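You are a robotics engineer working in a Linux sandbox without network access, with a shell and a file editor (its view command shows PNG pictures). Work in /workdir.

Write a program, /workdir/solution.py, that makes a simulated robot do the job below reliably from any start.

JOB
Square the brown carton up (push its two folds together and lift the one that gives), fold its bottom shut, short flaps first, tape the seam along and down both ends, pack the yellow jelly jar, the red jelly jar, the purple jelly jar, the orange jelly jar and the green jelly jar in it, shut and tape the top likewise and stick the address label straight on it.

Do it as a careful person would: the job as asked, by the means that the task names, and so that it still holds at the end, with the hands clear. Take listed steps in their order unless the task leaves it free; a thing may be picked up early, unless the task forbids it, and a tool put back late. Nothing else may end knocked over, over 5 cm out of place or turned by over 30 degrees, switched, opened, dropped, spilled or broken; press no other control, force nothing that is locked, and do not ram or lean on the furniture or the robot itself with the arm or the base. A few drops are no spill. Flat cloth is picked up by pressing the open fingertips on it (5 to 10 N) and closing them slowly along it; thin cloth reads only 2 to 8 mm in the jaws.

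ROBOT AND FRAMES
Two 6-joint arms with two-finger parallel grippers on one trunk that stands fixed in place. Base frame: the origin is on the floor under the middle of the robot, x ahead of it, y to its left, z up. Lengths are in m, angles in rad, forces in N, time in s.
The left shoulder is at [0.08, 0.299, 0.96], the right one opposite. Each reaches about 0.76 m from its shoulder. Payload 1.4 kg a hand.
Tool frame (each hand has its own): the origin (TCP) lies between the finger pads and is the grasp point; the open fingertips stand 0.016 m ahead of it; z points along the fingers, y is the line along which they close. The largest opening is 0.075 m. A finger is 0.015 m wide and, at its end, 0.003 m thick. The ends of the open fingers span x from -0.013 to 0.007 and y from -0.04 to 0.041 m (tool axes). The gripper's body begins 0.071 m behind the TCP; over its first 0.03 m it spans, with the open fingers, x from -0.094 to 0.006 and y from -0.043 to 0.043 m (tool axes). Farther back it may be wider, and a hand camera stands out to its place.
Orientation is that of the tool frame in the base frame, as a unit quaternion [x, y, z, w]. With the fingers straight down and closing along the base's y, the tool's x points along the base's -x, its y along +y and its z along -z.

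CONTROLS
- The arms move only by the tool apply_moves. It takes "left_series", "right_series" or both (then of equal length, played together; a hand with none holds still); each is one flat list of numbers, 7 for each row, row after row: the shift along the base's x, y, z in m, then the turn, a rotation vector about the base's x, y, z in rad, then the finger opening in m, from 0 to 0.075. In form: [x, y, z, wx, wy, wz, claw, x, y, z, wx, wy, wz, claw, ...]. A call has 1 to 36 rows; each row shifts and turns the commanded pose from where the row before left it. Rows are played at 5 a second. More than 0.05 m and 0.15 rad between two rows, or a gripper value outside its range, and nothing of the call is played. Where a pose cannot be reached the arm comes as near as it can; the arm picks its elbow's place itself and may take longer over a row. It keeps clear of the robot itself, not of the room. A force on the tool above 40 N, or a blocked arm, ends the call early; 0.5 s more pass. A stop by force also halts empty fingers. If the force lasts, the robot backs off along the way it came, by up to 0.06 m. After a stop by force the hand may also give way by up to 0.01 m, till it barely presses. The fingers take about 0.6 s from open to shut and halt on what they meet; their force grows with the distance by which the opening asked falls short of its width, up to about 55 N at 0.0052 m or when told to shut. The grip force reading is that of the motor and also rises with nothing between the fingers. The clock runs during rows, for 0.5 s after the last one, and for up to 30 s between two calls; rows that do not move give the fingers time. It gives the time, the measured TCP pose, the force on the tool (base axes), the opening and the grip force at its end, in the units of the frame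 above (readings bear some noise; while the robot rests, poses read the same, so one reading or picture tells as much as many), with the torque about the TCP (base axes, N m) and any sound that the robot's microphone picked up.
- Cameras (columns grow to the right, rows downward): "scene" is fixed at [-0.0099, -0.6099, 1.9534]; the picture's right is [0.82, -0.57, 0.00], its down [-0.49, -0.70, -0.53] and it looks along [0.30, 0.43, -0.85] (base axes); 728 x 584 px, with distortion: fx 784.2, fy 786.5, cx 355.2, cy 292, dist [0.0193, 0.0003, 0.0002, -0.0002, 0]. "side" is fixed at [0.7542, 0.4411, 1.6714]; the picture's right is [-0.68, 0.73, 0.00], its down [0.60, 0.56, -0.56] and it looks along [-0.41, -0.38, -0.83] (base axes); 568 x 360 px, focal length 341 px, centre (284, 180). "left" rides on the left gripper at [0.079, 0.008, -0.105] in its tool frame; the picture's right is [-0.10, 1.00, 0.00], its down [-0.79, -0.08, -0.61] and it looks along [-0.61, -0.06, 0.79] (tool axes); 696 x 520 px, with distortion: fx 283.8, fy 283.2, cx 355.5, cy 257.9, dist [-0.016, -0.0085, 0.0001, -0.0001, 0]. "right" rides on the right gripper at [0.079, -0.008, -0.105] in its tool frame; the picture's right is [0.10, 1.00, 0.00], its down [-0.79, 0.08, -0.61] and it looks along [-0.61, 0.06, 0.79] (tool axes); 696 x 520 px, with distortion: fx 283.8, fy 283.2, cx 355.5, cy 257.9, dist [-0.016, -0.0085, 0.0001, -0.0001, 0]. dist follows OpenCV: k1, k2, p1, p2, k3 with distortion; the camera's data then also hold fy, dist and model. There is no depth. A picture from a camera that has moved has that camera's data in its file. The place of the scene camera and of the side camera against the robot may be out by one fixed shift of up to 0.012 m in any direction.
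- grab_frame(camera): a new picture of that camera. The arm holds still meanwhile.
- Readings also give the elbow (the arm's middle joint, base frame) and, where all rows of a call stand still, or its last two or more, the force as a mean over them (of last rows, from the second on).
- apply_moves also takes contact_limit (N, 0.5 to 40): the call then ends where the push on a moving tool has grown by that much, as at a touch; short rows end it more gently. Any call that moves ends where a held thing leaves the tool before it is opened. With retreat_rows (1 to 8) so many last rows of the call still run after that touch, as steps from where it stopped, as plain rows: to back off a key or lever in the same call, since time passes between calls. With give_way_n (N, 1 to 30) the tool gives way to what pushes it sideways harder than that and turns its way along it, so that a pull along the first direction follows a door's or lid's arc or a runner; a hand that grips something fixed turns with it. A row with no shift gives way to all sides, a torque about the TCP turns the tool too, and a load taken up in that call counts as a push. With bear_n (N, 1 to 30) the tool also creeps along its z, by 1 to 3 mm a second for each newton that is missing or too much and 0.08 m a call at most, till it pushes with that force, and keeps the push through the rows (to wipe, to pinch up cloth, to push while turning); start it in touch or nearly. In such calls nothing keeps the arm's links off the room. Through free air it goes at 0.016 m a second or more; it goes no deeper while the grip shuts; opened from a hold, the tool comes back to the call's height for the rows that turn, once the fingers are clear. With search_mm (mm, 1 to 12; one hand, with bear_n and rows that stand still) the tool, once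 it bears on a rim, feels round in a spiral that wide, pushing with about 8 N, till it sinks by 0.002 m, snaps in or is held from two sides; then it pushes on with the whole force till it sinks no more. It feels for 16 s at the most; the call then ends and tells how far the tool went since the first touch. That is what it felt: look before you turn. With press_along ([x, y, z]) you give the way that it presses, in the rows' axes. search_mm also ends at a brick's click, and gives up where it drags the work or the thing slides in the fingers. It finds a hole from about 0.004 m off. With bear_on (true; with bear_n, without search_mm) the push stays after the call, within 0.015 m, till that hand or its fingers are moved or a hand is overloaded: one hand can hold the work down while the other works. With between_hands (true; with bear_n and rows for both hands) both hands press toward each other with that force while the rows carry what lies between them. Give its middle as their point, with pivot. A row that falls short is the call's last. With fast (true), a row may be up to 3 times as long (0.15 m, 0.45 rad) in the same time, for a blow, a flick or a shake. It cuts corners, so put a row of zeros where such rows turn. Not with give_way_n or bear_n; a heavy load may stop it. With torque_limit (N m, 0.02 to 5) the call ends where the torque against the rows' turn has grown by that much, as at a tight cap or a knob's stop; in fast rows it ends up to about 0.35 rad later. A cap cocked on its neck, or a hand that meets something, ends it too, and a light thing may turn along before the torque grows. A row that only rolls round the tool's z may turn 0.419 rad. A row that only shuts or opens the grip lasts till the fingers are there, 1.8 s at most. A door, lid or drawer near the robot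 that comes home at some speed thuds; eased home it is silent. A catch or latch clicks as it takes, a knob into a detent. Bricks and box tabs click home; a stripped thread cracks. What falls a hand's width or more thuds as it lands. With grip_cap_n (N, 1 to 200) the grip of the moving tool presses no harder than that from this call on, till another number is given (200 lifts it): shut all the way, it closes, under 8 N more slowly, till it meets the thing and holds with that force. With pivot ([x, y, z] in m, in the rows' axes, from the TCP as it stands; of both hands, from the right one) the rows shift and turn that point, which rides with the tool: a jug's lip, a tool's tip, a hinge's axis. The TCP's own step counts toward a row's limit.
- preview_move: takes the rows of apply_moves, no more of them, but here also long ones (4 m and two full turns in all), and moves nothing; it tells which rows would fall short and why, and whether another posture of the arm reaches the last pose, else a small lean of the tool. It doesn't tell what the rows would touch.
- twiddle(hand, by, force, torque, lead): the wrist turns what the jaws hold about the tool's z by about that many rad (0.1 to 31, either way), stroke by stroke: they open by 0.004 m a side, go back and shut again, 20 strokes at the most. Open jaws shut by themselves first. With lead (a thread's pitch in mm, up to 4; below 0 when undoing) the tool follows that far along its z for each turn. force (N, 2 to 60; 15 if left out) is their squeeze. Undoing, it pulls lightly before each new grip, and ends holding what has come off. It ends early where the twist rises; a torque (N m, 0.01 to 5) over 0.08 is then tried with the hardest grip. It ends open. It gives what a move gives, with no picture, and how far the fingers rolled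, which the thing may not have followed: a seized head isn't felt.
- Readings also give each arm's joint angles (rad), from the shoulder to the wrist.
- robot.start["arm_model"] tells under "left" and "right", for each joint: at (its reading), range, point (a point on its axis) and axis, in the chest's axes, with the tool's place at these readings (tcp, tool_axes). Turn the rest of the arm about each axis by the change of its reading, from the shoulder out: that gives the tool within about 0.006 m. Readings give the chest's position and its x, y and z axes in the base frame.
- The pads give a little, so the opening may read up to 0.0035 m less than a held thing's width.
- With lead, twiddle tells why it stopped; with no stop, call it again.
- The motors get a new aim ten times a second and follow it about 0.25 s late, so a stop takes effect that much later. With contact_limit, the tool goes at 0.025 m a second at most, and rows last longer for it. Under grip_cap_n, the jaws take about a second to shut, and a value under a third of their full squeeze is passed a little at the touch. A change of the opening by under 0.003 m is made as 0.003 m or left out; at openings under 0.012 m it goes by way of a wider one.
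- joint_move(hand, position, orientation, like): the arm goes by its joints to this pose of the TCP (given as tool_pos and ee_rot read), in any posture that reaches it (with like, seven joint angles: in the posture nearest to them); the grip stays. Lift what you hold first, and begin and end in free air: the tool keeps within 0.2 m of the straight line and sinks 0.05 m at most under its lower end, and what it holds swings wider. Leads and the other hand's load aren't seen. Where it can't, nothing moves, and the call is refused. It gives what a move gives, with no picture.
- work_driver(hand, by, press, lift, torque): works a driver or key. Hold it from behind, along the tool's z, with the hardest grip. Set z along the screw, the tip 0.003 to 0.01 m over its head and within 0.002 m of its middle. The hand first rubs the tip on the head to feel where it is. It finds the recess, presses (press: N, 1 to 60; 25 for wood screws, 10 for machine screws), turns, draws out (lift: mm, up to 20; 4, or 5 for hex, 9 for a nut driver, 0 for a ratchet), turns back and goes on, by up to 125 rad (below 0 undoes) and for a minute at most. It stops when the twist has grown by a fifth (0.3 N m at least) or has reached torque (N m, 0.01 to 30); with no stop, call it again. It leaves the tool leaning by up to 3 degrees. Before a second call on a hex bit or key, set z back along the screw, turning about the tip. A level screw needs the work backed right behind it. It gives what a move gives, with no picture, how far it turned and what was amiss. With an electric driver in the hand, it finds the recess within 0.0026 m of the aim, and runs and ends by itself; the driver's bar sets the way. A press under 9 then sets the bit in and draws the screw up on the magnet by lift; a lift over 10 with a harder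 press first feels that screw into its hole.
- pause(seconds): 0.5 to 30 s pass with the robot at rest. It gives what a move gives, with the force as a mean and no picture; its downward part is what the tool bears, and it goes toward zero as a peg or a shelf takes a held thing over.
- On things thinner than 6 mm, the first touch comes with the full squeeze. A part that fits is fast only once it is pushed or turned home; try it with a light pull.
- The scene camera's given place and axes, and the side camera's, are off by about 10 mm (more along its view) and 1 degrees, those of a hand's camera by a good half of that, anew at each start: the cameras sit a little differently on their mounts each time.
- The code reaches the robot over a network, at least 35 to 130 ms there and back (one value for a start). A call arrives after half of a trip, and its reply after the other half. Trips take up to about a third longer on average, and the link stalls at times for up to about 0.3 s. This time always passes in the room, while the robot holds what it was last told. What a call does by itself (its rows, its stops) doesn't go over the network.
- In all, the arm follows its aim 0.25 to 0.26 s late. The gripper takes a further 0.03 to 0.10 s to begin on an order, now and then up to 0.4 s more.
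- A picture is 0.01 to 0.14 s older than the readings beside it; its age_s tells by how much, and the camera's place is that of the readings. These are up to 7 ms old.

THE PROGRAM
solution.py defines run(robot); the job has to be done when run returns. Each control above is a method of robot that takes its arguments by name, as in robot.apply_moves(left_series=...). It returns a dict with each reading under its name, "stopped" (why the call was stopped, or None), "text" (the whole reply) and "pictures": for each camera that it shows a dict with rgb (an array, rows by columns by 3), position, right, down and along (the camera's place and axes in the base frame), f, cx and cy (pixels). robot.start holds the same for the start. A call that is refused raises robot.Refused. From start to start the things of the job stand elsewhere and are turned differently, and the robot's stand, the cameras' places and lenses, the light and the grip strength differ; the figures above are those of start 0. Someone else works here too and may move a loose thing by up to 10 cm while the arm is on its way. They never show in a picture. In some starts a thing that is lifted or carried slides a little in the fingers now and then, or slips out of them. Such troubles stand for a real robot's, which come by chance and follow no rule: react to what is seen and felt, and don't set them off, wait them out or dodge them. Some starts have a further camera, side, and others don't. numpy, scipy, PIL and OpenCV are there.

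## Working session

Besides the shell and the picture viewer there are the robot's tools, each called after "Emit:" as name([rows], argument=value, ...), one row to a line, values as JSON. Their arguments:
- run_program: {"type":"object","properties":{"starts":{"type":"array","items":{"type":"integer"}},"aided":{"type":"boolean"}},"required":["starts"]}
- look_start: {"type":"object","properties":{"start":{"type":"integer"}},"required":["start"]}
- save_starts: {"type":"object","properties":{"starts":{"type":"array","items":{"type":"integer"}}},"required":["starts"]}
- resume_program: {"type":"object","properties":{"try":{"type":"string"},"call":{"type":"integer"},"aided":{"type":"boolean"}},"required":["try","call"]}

Start 0 reads:
time_s: 0.0
left_tool_pos: [0.3254, 0.2778, 0.9988]
left_ee_rot: [0.001, 1.0, 0.002, 0.001]
left_ft_force: [-0.8, 1.3, -0.4]
left_torque: [0.0, -0.01, 0.0]
left_opening: 0.075
left_gripper_force: 0.0
left_joint angles: [0.073, 0.145, 0.0, 1.595, 1.4, 1.574, 0.073]
left_elbow: [0.1181, 0.296, 1.2209]
right_tool_pos: [0.2933, -0.4139, 1.0065]
right_ee_rot: [0.001, 1.0, -0.005, 0.001]
right_ft_force: [-0.5, -0.5, -0.2]
right_torque: [-0.02, -0.03, 0.0]
right_opening: 0.075
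right_gripper_force: 0.1
right_joint angles: [-0.384, 0.103, 0.0, 1.611, 1.421, 1.58, -0.382]
right_elbow: [0.1042, -0.318, 1.2229]
chest position: [0.0, -0.0, 0.96]
chest axes: [[1.0, 0.0, 0.0], [0.0, 1.0, 0.0], [0.0, 0.0, 1.0]]
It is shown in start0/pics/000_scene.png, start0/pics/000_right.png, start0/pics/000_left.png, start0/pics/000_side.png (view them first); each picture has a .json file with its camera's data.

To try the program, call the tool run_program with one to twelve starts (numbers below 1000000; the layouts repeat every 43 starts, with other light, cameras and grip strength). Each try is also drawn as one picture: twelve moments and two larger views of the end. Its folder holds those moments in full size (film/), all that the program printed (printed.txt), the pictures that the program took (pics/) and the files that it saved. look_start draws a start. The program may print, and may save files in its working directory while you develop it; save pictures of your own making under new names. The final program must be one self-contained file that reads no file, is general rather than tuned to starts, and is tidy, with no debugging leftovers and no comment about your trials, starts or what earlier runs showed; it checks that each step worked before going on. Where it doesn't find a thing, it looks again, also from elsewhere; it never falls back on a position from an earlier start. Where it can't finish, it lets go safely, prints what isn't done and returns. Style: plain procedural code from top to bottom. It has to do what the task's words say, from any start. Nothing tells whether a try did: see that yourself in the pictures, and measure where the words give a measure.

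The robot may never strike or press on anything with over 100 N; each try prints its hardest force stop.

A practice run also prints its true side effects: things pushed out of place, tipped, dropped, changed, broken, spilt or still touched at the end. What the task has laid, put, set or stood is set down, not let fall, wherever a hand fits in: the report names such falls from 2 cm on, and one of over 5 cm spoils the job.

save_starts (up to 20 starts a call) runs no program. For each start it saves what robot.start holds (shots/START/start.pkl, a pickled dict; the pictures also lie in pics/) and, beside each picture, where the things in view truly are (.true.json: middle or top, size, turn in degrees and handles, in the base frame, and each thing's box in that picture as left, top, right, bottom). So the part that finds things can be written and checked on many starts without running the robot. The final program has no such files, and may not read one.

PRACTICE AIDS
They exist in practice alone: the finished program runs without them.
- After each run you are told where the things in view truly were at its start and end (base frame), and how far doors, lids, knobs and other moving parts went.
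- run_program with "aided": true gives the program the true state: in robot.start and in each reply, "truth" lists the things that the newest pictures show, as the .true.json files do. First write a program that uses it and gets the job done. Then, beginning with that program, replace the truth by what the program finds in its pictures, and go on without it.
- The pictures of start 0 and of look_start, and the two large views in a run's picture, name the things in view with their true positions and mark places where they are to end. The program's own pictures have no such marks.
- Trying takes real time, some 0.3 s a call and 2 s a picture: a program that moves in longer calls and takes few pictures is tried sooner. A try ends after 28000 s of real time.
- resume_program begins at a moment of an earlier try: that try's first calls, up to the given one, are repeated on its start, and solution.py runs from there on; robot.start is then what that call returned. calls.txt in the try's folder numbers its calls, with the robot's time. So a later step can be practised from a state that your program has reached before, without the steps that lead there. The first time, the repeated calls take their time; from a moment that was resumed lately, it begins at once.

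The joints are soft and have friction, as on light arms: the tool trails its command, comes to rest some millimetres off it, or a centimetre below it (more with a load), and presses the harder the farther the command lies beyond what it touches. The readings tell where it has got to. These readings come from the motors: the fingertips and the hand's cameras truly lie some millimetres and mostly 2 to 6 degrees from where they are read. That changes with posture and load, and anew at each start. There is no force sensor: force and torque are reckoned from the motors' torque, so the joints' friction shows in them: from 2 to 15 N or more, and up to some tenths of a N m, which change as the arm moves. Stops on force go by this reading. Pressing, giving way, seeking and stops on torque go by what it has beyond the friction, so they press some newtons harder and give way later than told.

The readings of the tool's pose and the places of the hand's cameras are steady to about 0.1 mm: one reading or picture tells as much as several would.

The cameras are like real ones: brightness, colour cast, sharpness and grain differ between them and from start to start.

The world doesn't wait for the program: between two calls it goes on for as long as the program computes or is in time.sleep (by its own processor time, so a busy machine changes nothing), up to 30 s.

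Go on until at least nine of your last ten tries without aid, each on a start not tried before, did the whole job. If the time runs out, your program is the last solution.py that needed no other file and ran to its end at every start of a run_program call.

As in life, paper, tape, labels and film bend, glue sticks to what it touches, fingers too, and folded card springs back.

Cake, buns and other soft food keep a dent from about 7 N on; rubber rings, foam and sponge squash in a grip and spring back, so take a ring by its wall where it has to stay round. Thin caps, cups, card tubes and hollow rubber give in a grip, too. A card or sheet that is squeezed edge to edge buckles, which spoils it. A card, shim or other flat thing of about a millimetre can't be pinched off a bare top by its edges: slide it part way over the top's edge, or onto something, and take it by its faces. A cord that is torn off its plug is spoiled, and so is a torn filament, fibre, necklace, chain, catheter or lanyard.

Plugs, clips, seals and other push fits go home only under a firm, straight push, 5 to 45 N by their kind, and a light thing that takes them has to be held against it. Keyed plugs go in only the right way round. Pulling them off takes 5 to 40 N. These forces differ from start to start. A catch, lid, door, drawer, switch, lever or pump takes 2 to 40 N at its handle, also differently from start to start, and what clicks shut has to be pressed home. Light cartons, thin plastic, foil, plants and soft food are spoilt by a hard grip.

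```bash
cd /workdir; ls -laR . | head -50; nproc; free -g; python3 -c "import numpy, scipy, cv2, PIL; print(numpy.__version__, scipy.__version__, cv2.__version__, PIL.__version__)"; python3 --version
```

```text
.:
total 16
drwxr-xr-x  4 agent agent 4096 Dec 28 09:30 .
drwxr-xr-x 22 root  root  4096 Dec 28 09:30 ..
drwxr-xr-x  2 agent agent 4096 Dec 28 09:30 pics
drwxr-xr-x  3 agent agent 4096 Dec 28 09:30 start0

./pics:
total 8
drwxr-xr-x 2 agent agent 4096 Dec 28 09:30 .
drwxr-xr-x 4 agent agent 4096 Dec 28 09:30 ..

./start0:
total 12
drwxr-xr-x 3 agent agent 4096 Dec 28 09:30 .
drwxr-xr-x 4 agent agent 4096 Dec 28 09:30 ..
drwxr-xr-x 2 agent agent 4096 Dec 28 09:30 pics

./start0/pics:
total 2152
drwxr-xr-x 2 agent agent   4096 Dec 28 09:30 .
drwxr-xr-x 3 agent agent   4096 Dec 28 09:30 ..
-rw-r--r-- 1 agent agent    274 Jan  1  1970 000_left.json
-rw-r--r-- 1 agent agent 567355 Jan  1  1970 000_left.png
-rw-r--r-- 1 agent agent    277 Jan  1  1970 000_right.json
-rw-r--r-- 1 agent agent 546110 Jan  1  1970 000_right.png
-rw-r--r-- 1 agent agent    278 Jan  1  1970 000_scene.json
-rw-r--r-- 1 agent agent 678670 Jan  1  1970 000_scene.png
-rw-r--r-- 1 agent agent    198 Jan  1  1970 000_side.json
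-rw-r--r-- 1 agent agent 379806 Jan  1  1970 000_side.png
2
               total        used        free      shared  buff/cache   available
Mem:               3           0           3           0           0           3
Swap:              0           0           0
2.3.5 1.16.1 4.12.0 12.3.0
Python 3.13.15
```

View /workdir/start0/pics/000_scene.png

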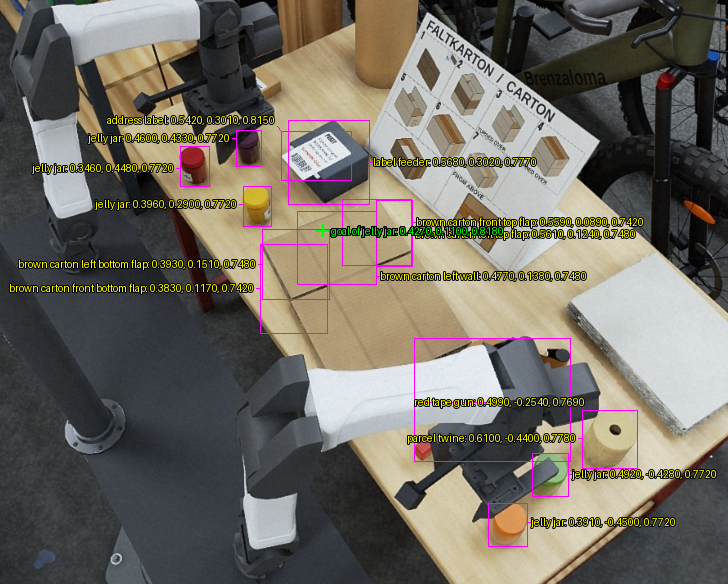

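View /workdir/start0/pics/000_right.png

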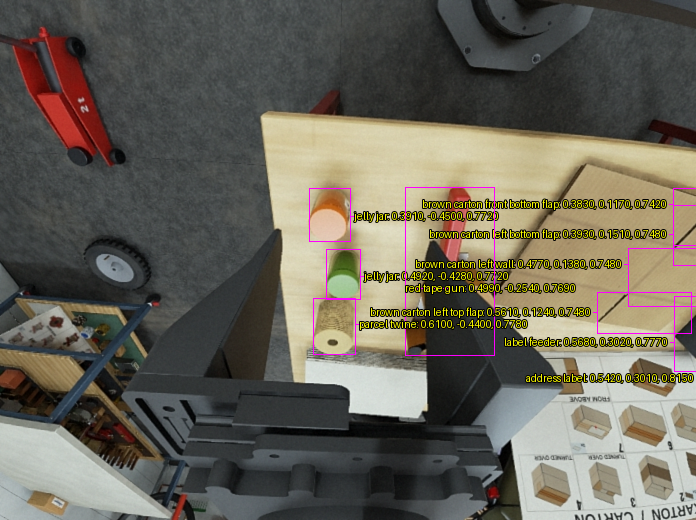

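View /workdir/start0/pics/000_left.png

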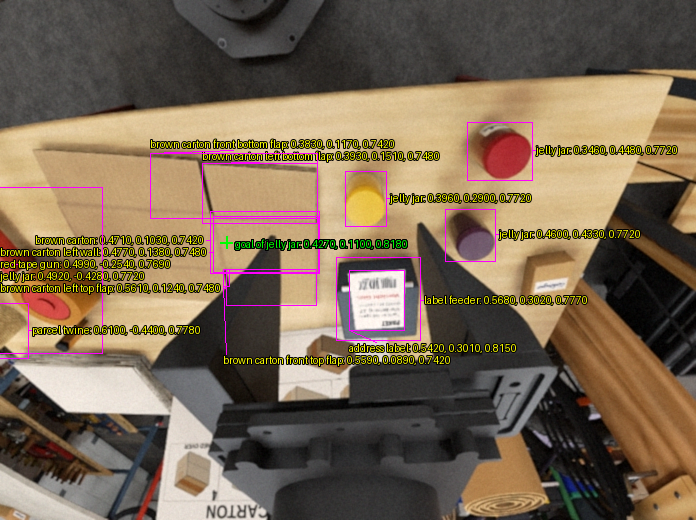

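View /workdir/start0/pics/000_side.png

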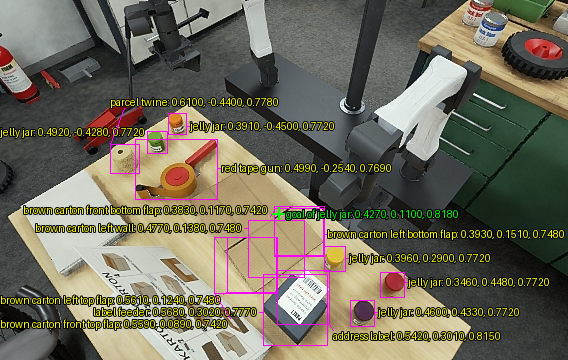

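Emit:
save_starts(starts=[0,1,2,3,4,5,6,7,8,9,10,11,12,13,14,15,16,17,18,19])

```text
shots/0: start.pkl, pics/000_scene.true.json, pics/000_right.true.json, pics/000_left.true.json, pics/000_side.true.json
shots/1: start.pkl, pics/000_scene.true.json, pics/000_right.true.json, pics/000_left.true.json, pics/000_side.true.json
shots/2: start.pkl, pics/000_scene.true.json, pics/000_right.true.json, pics/000_left.true.json, pics/000_side.true.json
shots/3: start.pkl, pics/000_scene.true.json, pics/000_right.true.json, pics/000_left.true.json, pics/000_side.true.json
shots/4: start.pkl, pics/000_scene.true.json, pics/000_right.true.json, pics/000_left.true.json, pics/000_side.true.json
shots/5: start.pkl, pics/000_scene.true.json, pics/000_right.true.json, pics/000_left.true.json, pics/000_side.true.json
shots/6: start.pkl, pics/000_scene.true.json, pics/000_right.true.json, pics/000_left.true.json, pics/000_side.true.json
shots/7: start.pkl, pics/000_scene.true.json, pics/000_right.true.json, pics/000_left.true.json, pics/000_side.true.json
shots/8: start.pkl, pics/000_scene.true.json, pics/000_right.true.json, pics/000_left.true.json, pics/000_side.true.json
shots/9: start.pkl, pics/000_scene.true.json, pics/000_right.true.json, pics/000_left.true.json, pics/000_side.true.json
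shots/10: start.pkl, pics/000_scene.true.json, pics/000_right.true.json, pics/000_left.true.json, pics/000_side.true.json
shots/11: start.pkl, pics/000_scene.true.json, pics/000_right.true.json, pics/000_left.true.json, pics/000_side.true.json
shots/12: start.pkl, pics/000_scene.true.json, pics/000_right.true.json, pics/000_left.true.json, pics/000_side.true.json
shots/13: start.pkl, pics/000_scene.true.json, pics/000_right.true.json, pics/000_left.true.json, pics/000_side.true.json
shots/14: start.pkl, pics/000_scene.true.json, pics/000_right.true.json, pics/000_left.true.json, pics/000_side.true.json
shots/15: start.pkl, pics/000_scene.true.json, pics/000_right.true.json, pics/000_left.true.json, pics/000_side.true.json
shots/16: start.pkl, pics/000_scene.true.json, pics/000_right.true.json, pics/000_left.true.json, pics/000_side.true.json
shots/17: start.pkl, pics/000_scene.true.json, pics/000_right.true.json, pics/000_left.true.json, pics/000_side.true.json
shots/18: start.pkl, pics/000_scene.true.json, pics/000_right.true.json, pics/000_left.true.json, pics/000_side.true.json
shots/19: start.pkl, pics/000_scene.true.json, pics/000_right.true.json, pics/000_left.true.json, pics/000_side.true.json
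```

```bash
cd /workdir; cat start0/pics/*.json; echo; ls -R shots | head -40
```

```text
{"position": [0.2455, 0.2858, 1.1031], "right": [0.1, 0.995, 0.0036], "down": [0.7857, -0.0813, 0.6133], "along": [0.6105, -0.0584, -0.7899], "f": 283.8, "cx": 355.5, "cy": 257.9, "fy": 283.2, "dist": [-0.016, -0.0085, 0.0001, -0.0001, 0], "model": "radial", "age_s": 0.048}{"position": [0.214, -0.4204, 1.1117], "right": [-0.0939, 0.9955, -0.0111], "down": [0.7865, 0.081, 0.6123], "along": [0.6104, 0.0488, -0.7905], "f": 283.8, "cx": 355.5, "cy": 257.9, "fy": 283.2, "dist": [-0.016, -0.0085, 0.0001, -0.0001, 0], "model": "radial", "age_s": 0.019}{"position": [-0.0099, -0.6099, 1.9534], "right": [0.8188, -0.5741, 0.0], "down": [-0.4878, -0.6957, -0.5273], "along": [0.3027, 0.4318, -0.8497], "f": 784.2, "cx": 355.2, "cy": 292.0, "fy": 786.5, "dist": [0.0193, 0.0003, 0.0002, -0.0002, 0], "model": "radial", "age_s": 0.019}{"position": [0.7542, 0.4411, 1.6714], "right": [-0.6828, 0.7306, 0.0], "down": [0.6037, 0.5641, -0.5633], "along": [-0.4116, -0.3846, -0.8263], "f": 341.3, "cx": 284.0, "cy": 180.0, "age_s": 0.021}
shots:
0
1
10
11
12
13
14
15
16
17
18
19
2
3
4
5
6
7
8
9

shots/0:
pics
start.pkl

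shots/0/pics:
000_left.json
000_left.png
000_left.true.json
000_right.json
000_right.png
000_right.true.json
000_scene.json
000_scene.png
000_scene.true.json
000_side.json
000_side.png
000_side.true.json
```

Emit:
save_starts(starts=[20,21,22,23,24,25,26,27,28,29,30,31,32,33,34,35,36,37,38,39])

```text
shots/20: start.pkl, pics/000_scene.true.json, pics/000_right.true.json, pics/000_left.true.json, pics/000_side.true.json
shots/21: start.pkl, pics/000_scene.true.json, pics/000_right.true.json, pics/000_left.true.json, pics/000_side.true.json
shots/22: start.pkl, pics/000_scene.true.json, pics/000_right.true.json, pics/000_left.true.json, pics/000_side.true.json
shots/23: start.pkl, pics/000_scene.true.json, pics/000_right.true.json, pics/000_left.true.json, pics/000_side.true.json
shots/24: start.pkl, pics/000_scene.true.json, pics/000_right.true.json, pics/000_left.true.json, pics/000_side.true.json
shots/25: start.pkl, pics/000_scene.true.json, pics/000_right.true.json, pics/000_left.true.json, pics/000_side.true.json
shots/26: start.pkl, pics/000_scene.true.json, pics/000_right.true.json, pics/000_left.true.json, pics/000_side.true.json
shots/27: start.pkl, pics/000_scene.true.json, pics/000_right.true.json, pics/000_left.true.json, pics/000_side.true.json
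shots/28: start.pkl, pics/000_scene.true.json, pics/000_right.true.json, pics/000_left.true.json, pics/000_side.true.json
shots/29: start.pkl, pics/000_scene.true.json, pics/000_right.true.json, pics/000_left.true.json, pics/000_side.true.json
shots/30: start.pkl, pics/000_scene.true.json, pics/000_right.true.json, pics/000_left.true.json, pics/000_side.true.json
shots/31: start.pkl, pics/000_scene.true.json, pics/000_right.true.json, pics/000_left.true.json, pics/000_side.true.json
shots/32: start.pkl, pics/000_scene.true.json, pics/000_right.true.json, pics/000_left.true.json, pics/000_side.true.json
shots/33: start.pkl, pics/000_scene.true.json, pics/000_right.true.json, pics/000_left.true.json, pics/000_side.true.json
shots/34: start.pkl, pics/000_scene.true.json, pics/000_right.true.json, pics/000_left.true.json, pics/000_side.true.json
shots/35: start.pkl, pics/000_scene.true.json, pics/000_right.true.json, pics/000_left.true.json, pics/000_side.true.json
shots/36: start.pkl, pics/000_scene.true.json, pics/000_right.true.json, pics/000_left.true.json, pics/000_side.true.json
shots/37: start.pkl, pics/000_scene.true.json, pics/000_right.true.json, pics/000_left.true.json, pics/000_side.true.json
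shots/38: start.pkl, pics/000_scene.true.json, pics/000_right.true.json, pics/000_left.true.json, pics/000_side.true.json
shots/39: start.pkl, pics/000_scene.true.json, pics/000_right.true.json, pics/000_left.true.json, pics/000_side.true.json
```

```bash
cd /workdir; cat shots/0/pics/000_scene.true.json; echo; python3 -c "
import pickle
d=pickle.load(open('shots/0/start.pkl','rb'))
for k,v in d.items():
    if k=='pictures':
        for c,p in v.items(): print(c,{a:(b if a!='rgb' else b.shape) for a,b in p.items()})
    else: print(k,v)
"
```

```text
{"time_s": 0.0, "things": [{"name": "brown carton", "centre": [0.471, 0.103, 0.742], "size": [0.22, 0.101, 0.004], "yaw": -99.0, "tilt": 0, "foot_top_z": [0.74, 0.743]}, {"name": "jelly jar", "centre": [0.396, 0.29, 0.772], "size": [0.05, 0.05, 0.065], "yaw": 55.0, "tilt": 0, "foot_top_z": [0.74, 0.805], "box": [243, 186, 271, 226]}, {"name": "brown carton inside", "top": [0.427, 0.11, 0.818], "size": [0.208, 0.138], "yaw": -99.0}, {"name": "jelly jar", "centre": [0.346, 0.448, 0.772], "size": [0.05, 0.05, 0.065], "yaw": -96.0, "tilt": 0, "foot_top_z": [0.74, 0.805], "box": [180, 146, 209, 186]}, {"name": "jelly jar", "centre": [0.46, 0.433, 0.772], "size": [0.05, 0.05, 0.065], "yaw": 130.0, "tilt": 0, "foot_top_z": [0.74, 0.805], "box": [236, 130, 261, 166]}, {"name": "jelly jar", "centre": [0.391, -0.45, 0.772], "size": [0.05, 0.05, 0.065], "yaw": 171.0, "tilt": 0, "foot_top_z": [0.74, 0.805], "box": [488, 503, 527, 546]}, {"name": "jelly jar", "centre": [0.492, -0.428, 0.772], "size": [0.05, 0.05, 0.065], "yaw": 122.0, "tilt": 0, "foot_top_z": [0.74, 0.805], "box": [532, 453, 568, 496]}, {"name": "address label", "centre": [0.542, 0.301, 0.815], "size": [0.076, 0.114, 0.0], "yaw": -89.0, "tilt": 0, "foot_top_z": [0.814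, 0.816], "box": [281, 131, 351, 180]}, {"name": "brown carton left bottom flap", "centre": [0.393, 0.151, 0.748], "handles": [[0.36, 0.132, 0.749]], "moves": "turns", "axis": [-0.16, -0.99, 0.03], "pivot": [0.43, 0.145, 0.748], "now": 0.0, "shut_open": [90.0, 0.0], "box": [262, 229, 329, 299]}, {"name": "brown carton front bottom flap", "centre": [0.383, 0.117, 0.742], "handles": [[0.36, 0.157, 0.742]], "moves": "turns", "axis": [0.16, 0.99, 0.0], "pivot": [0.421, 0.111, 0.742], "now": 0.0, "shut_open": [90.0, 0.0], "box": [260, 244, 327, 333]}, {"name": "brown carton left wall", "centre": [0.477, 0.138, 0.748], "moves": "turns", "axis": [-0.99, 0.16, 0.0], "pivot": [0.465, 0.064, 0.749], "now": 2.0, "shut_open": [90.0, 0.0], "box": [297, 211, 376, 284]}, {"name": "label feeder", "centre": [0.568, 0.302, 0.777], "size": [0.12, 0.118, 0.075], "yaw": -89.0, "tilt": 0, "foot_top_z": [0.74, 0.815], "box": [288, 120, 369, 204]}, {"name": "red tape gun", "centre": [0.499, -0.254, 0.769], "size": [0.307, 0.125, 0.058], "yaw": 5.0, "tilt": 0, "foot_top_z": [0.74, 0.798], "handles": [[0.407, -0.28, 0.769]], "box": [414, 338, 570, 461]}, {"name": "brown carton left top flap", "centre": [0.561, 0.124, 0.748], "handles": [[0.59, 0.12, 0.748]], "moves": "turns", "axis": [0.16, 0.99, -0.03], "pivot": [0.523, 0.13, 0.748], "now": 0.0, "shut_open": [90.0, 0.0], "box": [342, 199, 411, 265]}, {"name": "parcel twine", "centre": [0.61, -0.44, 0.778], "size": [0.068, 0.068, 0.075], "yaw": -90.0, "tilt": 0, "foot_top_z": [0.74, 0.815], "box": [582, 410, 637, 468]}, {"name": "brown carton front top flap", "centre": [0.559, 0.089, 0.742], "handles": [[0.588, 0.085, 0.742]], "moves": "turns", "axis": [-0.16, -0.99, 0.0], "pivot": [0.521, 0.095, 0.742], "now": 0.0, "shut_open": [90.0, 0.0], "box":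 [376, 200, 412, 266]}]}
stopped None
text time_s: 0.0
left_tool_pos: [0.3254, 0.2778, 0.9988]
left_ee_rot: [0.001, 1.0, 0.002, 0.001]
left_ft_force: [-0.8, 1.3, -0.4]
left_torque: [0.0, -0.01, 0.0]
left_opening: 0.075
left_gripper_force: 0.0
left_joint angles: [0.073, 0.145, 0.0, 1.595, 1.4, 1.574, 0.073]
left_elbow: [0.1181, 0.296, 1.2209]
right_tool_pos: [0.2933, -0.4139, 1.0065]
right_ee_rot: [0.001, 1.0, -0.005, 0.001]
right_ft_force: [-0.5, -0.5, -0.2]
right_torque: [-0.02, -0.03, 0.0]
right_opening: 0.075
right_gripper_force: 0.1
right_joint angles: [-0.384, 0.103, 0.0, 1.611, 1.421, 1.58, -0.382]
right_elbow: [0.1042, -0.318, 1.2229]
chest position: [0.0, -0.0, 0.96]
chest axes: [[1.0, 0.0, 0.0], [0.0, 1.0, 0.0], [0.0, 0.0, 1.0]]
time_s 0.0
left_tool_pos [0.3254, 0.2778, 0.9988]
left_ee_rot [0.001, 1.0, 0.002, 0.001]
left_ft_force [-0.8, 1.3, -0.4]
left_torque [0.0, -0.01, 0.0]
left_opening 0.075
left_gripper_force 0.0
left_joint angles [0.073, 0.145, 0.0, 1.595, 1.4, 1.574, 0.073]
left_elbow [0.1181, 0.296, 1.2209]
right_tool_pos [0.2933, -0.4139, 1.0065]
right_ee_rot [0.001, 1.0, -0.005, 0.001]
right_ft_force [-0.5, -0.5, -0.2]
right_torque [-0.02, -0.03, 0.0]
right_opening 0.075
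right_gripper_force 0.1
right_joint angles [-0.384, 0.103, 0.0, 1.611, 1.421, 1.58, -0.382]
right_elbow [0.1042, -0.318, 1.2229]
chest position [0.0, -0.0, 0.96]
chest axes [[1.0, 0.0, 0.0], [0.0, 1.0, 0.0], [0.0, 0.0, 1.0]]
scene {'position': array([-0.0099, -0.6099,  1.9534]), 'right': array([ 0.8188, -0.5741,  0.    ]), 'down': array([-0.4878, -0.6957, -0.5273]), 'along': array([ 0.3027,  0.4318, -0.8497]), 'f': 784.2, 'cx': 355.2, 'cy': 292.0, 'fy': 786.5, 'dist': array([ 0.0193,  0.0003,  0.0002, -0.0002,  0.    ]), 'model': 'radial', 'age_s': 0.019, 'rgb': (584, 728, 3)}
right {'position': array([ 0.214 , -0.4204,  1.1117]), 'right': array([-0.0939,  0.9955, -0.0111]), 'down': array([0.7865, 0.081 , 0.6123]), 'along': array([ 0.6104,  0.0488, -0.7905]), 'f': 283.8, 'cx': 355.5, 'cy': 257.9, 'fy': 283.2, 'dist': array([-0.016 , -0.0085,  0.0001, -0.0001,  0.    ]), 'model': 'radial', 'age_s': 0.019, 'rgb': (520, 696, 3)}
left {'position': array([0.2455, 0.2858, 1.1031]), 'right': array([0.1   , 0.995 , 0.0036]), 'down': array([ 0.7857, -0.0813,  0.6133]), 'along': array([ 0.6105, -0.0584, -0.7899]), 'f': 283.8, 'cx': 355.5, 'cy': 257.9, 'fy': 283.2, 'dist': array([-0.016 , -0.0085,  0.0001, -0.0001,  0.    ]), 'model': 'radial', 'age_s': 0.048, 'rgb': (520, 696, 3)}
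side {'position': array([0.7542, 0.4411, 1.6714]), 'right': array([-0.6828,  0.7306,  0.    ]), 'down': array([ 0.6037,  0.5641, -0.5633]), 'along': array([-0.4116, -0.3846, -0.8263]), 'f': 341.3, 'cx': 284.0, 'cy': 180.0, 'age_s': 0.021, 'rgb': (360, 568, 3)}
arm_model {'left': {'at': [0.07365, 0.14434, 0.0, 1.59558, 1.39958, 1.57446, 0.07261], 'range': [[-2.58309, 3.01942], [-1.53589, 2.05949], [0.0, 0.0], [0.03491, 3.05433], [-1.53589, 1.53589], [0.03491, 3.10669], [-2.05949, 2.05949]], 'point': [[0.06, 0.3, -0.0409], [0.0799, 0.2985, 0.0], [0.0799, 0.2985, 0.0], [0.1178, 0.2957, 0.2613], [0.3687, 0.2772, 0.2792], [0.4083, 0.2743, 0.2053], [0.369, 0.2773, 0.1699]], 'axis': [[0.0, 0.0, -1.0], [0.0736, 0.9973, 0.0], [0.0, 0.0, 0.0], [0.0736, 0.9973, 0.0], [0.0736, 0.9973, 0.0], [0.9973, -0.0736, 0.0022], [-0.0025, -0.0035, 1.0]], 'slides': [False, False, False, False, False, False, False], 'tcp': [0.3253, 0.2778, 0.0388], 'tool_axes': [[-1.0, 0.0011, -0.0025], [0.0011, 1.0, 0.0035], [0.0025, 0.0035, -1.0]]}, 'right': {'at': [-0.3845, 0.10367, 0.0, 1.61111, 1.42105, 1.58022, -0.3824], 'range': [[-2.58309, 3.01942], [-1.53589, 2.05949], [0.0, 0.0], [0.03491, 3.05433], [-1.53589, 1.53589], [0.03491, 3.10669], [-2.05949, 2.05949]], 'point': [[0.06, -0.3, -0.0409], [0.0785, -0.3075, 0.0], [0.0785, -0.3075, 0.0], [0.1039, -0.3177, 0.2626], [0.3366, -0.4119, 0.2868], [0.3736, -0.4269, 0.213], [0.3371, -0.4125, 0.1775]], 'axis': [[0.0, 0.0, 1.0], [0.3751, 0.927, 0.0], [0.0, 0.0, 0.0], [0.3751, 0.927, 0.0], [0.3751, 0.927, 0.0], [-0.927, 0.3751, -0.0056], [0.0017, -0.0109, -0.9999]], 'slides': [False, False, False, False, False, False, False], 'tcp': [0.2933, -0.4138, 0.0464], 'tool_axes': [[-1.0, 0.0021, -0.0017], [0.0022, 0.9999, -0.0109], [0.0017, -0.0109, -0.9999]]}}
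```

View /workdir/shots/0/pics/000_scene.png

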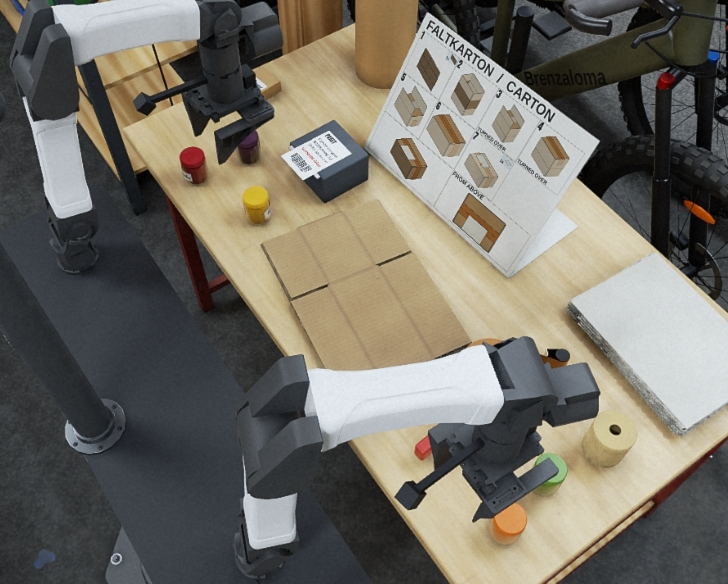

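Emit:
save_starts(starts=[40,41,42])

```text
shots/40: start.pkl, pics/000_scene.true.json, pics/000_right.true.json, pics/000_left.true.json, pics/000_side.true.json
shots/41: start.pkl, pics/000_scene.true.json, pics/000_right.true.json, pics/000_left.true.json, pics/000_side.true.json
shots/42: start.pkl, pics/000_scene.true.json, pics/000_right.true.json, pics/000_left.true.json, pics/000_side.true.json
```

```bash
cd /workdir; mkdir -p v; python3 -c "
from PIL import Image
im=Image.open('shots/0/pics/000_scene.png')
im.crop((360,0,610,290)).resize((1000,1160),Image.LANCZOS).save('v/board.png')
import numpy as np
W=Image.new('RGB',(728*3*2//3,584*4*2//3))
for i in range(12):
    W.paste(Image.open(f'shots/{i+1}/pics/000_scene.png').resize((728*2//3,584*2//3)),((i%3)*728*2//3,(i//3)*584*2//3))
W.save('v/m1.png')
"
python3 - <<'E'
import json,glob
for s in range(43):
    T={}
    names=[]
    for f in glob.glob(f'/workdir/shots/{s}/pics/*.true.json'):
        for t in json.load(open(f))['things']:
            T[(t['name'],tuple(t.get('centre',t.get('top'))))]=t
    out=[]
    for (n,c),t in sorted(T.items()):
        if 'flap' in n or 'wall' in n: continue
        out.append(f"{n}:{c} {t.get('size')} {t.get('yaw')}")
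    if s<8: print(s,'\n   '.join(out))
E
```

```text
0 address label:(0.542, 0.301, 0.815) [0.076, 0.114, 0.0] -89.0
   brown carton:(0.471, 0.103, 0.742) [0.22, 0.101, 0.004] -99.0
   brown carton inside:(0.427, 0.11, 0.818) [0.208, 0.138] -99.0
   jelly jar:(0.346, 0.448, 0.772) [0.05, 0.05, 0.065] -96.0
   jelly jar:(0.391, -0.45, 0.772) [0.05, 0.05, 0.065] 171.0
   jelly jar:(0.396, 0.29, 0.772) [0.05, 0.05, 0.065] 55.0
   jelly jar:(0.46, 0.433, 0.772) [0.05, 0.05, 0.065] 130.0
   jelly jar:(0.492, -0.428, 0.772) [0.05, 0.05, 0.065] 122.0
   label feeder:(0.568, 0.302, 0.777) [0.12, 0.118, 0.075] -89.0
   parcel twine:(0.61, -0.44, 0.778) [0.068, 0.068, 0.075] -90.0
   red tape gun:(0.499, -0.254, 0.769) [0.307, 0.125, 0.058] 5.0
1 address label:(0.638, 0.14, 0.815) [0.076, 0.114, 0.0] -79.0
   brown carton:(0.484, -0.119, 0.742) [0.22, 0.101, 0.004] -62.0
   brown carton inside:(0.444, -0.14, 0.818) [0.208, 0.138] -62.0
   gift tag box:(0.62, 0.385, 0.755) [0.06, 0.09, 0.03] -82.0
   jelly jar:(0.407, -0.589, 0.772) [0.05, 0.05, 0.065] -6.0
   jelly jar:(0.449, 0.091, 0.772) [0.05, 0.05, 0.065] -89.0
   jelly jar:(0.506, -0.574, 0.772) [0.05, 0.05, 0.065] -143.0
   jelly jar:(0.536, 0.262, 0.772) [0.05, 0.05, 0.065] -148.0
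   jelly jar:(0.624, 0.28, 0.772) [0.05, 0.05, 0.065] -137.0
   red tape gun:(0.559, -0.433, 0.769) [0.307, 0.125, 0.058] 10.0
2 address label:(0.59, 0.305, 0.815) [0.076, 0.114, 0.0] -90.0
   brown carton:(0.495, 0.085, 0.742) [0.22, 0.101, 0.004] -90.0
   brown carton inside:(0.45, 0.085, 0.818) [0.208, 0.138] -90.0
   jelly jar:(0.374, 0.347, 0.772) [0.05, 0.05, 0.065] 90.0
   jelly jar:(0.408, -0.485, 0.772) [0.05, 0.05, 0.065] -178.0
   jelly jar:(0.414, 0.472, 0.772) [0.05, 0.05, 0.065] -6.0
   jelly jar:(0.54, -0.455, 0.772) [0.05, 0.05, 0.065] 132.0
   jelly jar:(0.682, 0.167, 0.772) [0.05, 0.05, 0.065] -81.0
3 address label:(0.59, 0.255, 0.815) [0.076, 0.114, 0.0] -90.0
   brown carton:(0.495, 0.035, 0.742) [0.22, 0.101, 0.004] -90.0
   brown carton inside:(0.45, 0.035, 0.818) [0.208, 0.138] -90.0
   gift tag box:(0.62, 0.485, 0.755) [0.06, 0.09, 0.03] -82.0
   jelly jar:(0.407, -0.493, 0.772) [0.05, 0.05, 0.065] 92.0
   jelly jar:(0.424, 0.398, 0.772) [0.05, 0.05, 0.065] 12.0
   jelly jar:(0.468, 0.208, 0.772) [0.05, 0.05, 0.065] 140.0
   jelly jar:(0.554, 0.397, 0.772) [0.05, 0.05, 0.065] -69.0
   jelly jar:(0.571, -0.491, 0.772) [0.05, 0.05, 0.065] 111.0
   red tape gun:(0.539, -0.353, 0.769) [0.307, 0.125, 0.058] 5.0
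4 address label:(0.58, 0.339, 0.815) [0.076, 0.114, 0.0] -92.0
   brown carton:(0.416, 0.067, 0.742) [0.22, 0.101, 0.004] -65.0
   brown carton inside:(0.376, 0.047, 0.818) [0.208, 0.138] -65.0
   jelly jar:(0.35, -0.408, 0.772) [0.05, 0.05, 0.065] 159.0
   jelly jar:(0.375, 0.329, 0.772) [0.05, 0.05, 0.065] -161.0
   jelly jar:(0.46, 0.36, 0.772) [0.05, 0.05, 0.065] 28.0
   jelly jar:(0.463, -0.444, 0.772) [0.05, 0.05, 0.065] 30.0
   jelly jar:(0.466, 0.452, 0.772) [0.05, 0.05, 0.065] -132.0
   label feeder:(0.606, 0.338, 0.777) [0.12, 0.118, 0.075] -92.0
   parcel twine:(0.61, -0.44, 0.778) [0.068, 0.068, 0.075] -90.0
   red tape gun:(0.536, -0.251, 0.769) [0.307, 0.125, 0.058] 9.0
5 address label:(0.641, 0.354, 0.815) [0.076, 0.114, 0.0] -88.0
   brown carton:(0.475, 0.031, 0.743) [0.22, 0.101, 0.004] -111.0
   brown carton inside:(0.433, 0.047, 0.82) [0.208, 0.138] -111.0
   jelly jar:(0.385, 0.391, 0.772) [0.05, 0.05, 0.065] -88.0
   jelly jar:(0.439, -0.452, 0.772) [0.05, 0.05, 0.065] 23.0
   jelly jar:(0.492, 0.316, 0.772) [0.05, 0.05, 0.065] 178.0
   jelly jar:(0.496, 0.416, 0.772) [0.05, 0.05, 0.065] -75.0
   jelly jar:(0.527, -0.472, 0.772) [0.05, 0.05, 0.065] 128.0
   parcel twine:(0.66, -0.44, 0.778) [0.068, 0.068, 0.075] -90.0
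   red tape gun:(0.553, -0.226, 0.769) [0.307, 0.125, 0.058] 19.0
6 address label:(0.59, 0.355, 0.815) [0.076, 0.114, 0.0] -90.0
   brown carton inside:(0.45, 0.135, 0.818) [0.208, 0.138] -90.0
   jelly jar:(0.374, -0.433, 0.772) [0.05, 0.05, 0.065] 126.0
   jelly jar:(0.388, 0.486, 0.772) [0.05, 0.05, 0.065] -109.0
   jelly jar:(0.404, 0.309, 0.772) [0.05, 0.05, 0.065] -67.0
   jelly jar:(0.435, 0.399, 0.772) [0.05, 0.05, 0.065] 92.0
   jelly jar:(0.544, -0.376, 0.772) [0.05, 0.05, 0.065] -138.0
   parcel twine:(0.66, -0.44, 0.778) [0.068, 0.068, 0.075] -90.0
   red tape gun:(0.539, -0.253, 0.769) [0.307, 0.125, 0.058] 5.0
7 address label:(0.607, 0.332, 0.815) [0.076, 0.114, 0.0] -79.0
   brown carton:(0.455, 0.071, 0.742) [0.22, 0.101, 0.004] -74.0
   brown carton inside:(0.412, 0.059, 0.818) [0.208, 0.138] -74.0
   jelly jar:(0.406, 0.324, 0.772) [0.05, 0.05, 0.065] -109.0
   jelly jar:(0.464, 0.475, 0.772) [0.05, 0.05, 0.065] 110.0
   jelly jar:(0.479, -0.423, 0.772) [0.05, 0.05, 0.065] 3.0
   jelly jar:(0.512, 0.311, 0.772) [0.05, 0.05, 0.065] -89.0
   jelly jar:(0.572, -0.377, 0.772) [0.05, 0.05, 0.065] 57.0
   parcel twine:(0.66, -0.44, 0.778) [0.068, 0.068, 0.075] -90.0
   red tape gun:(0.535, -0.24, 0.769) [0.307, 0.125, 0.058] 2.0
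```

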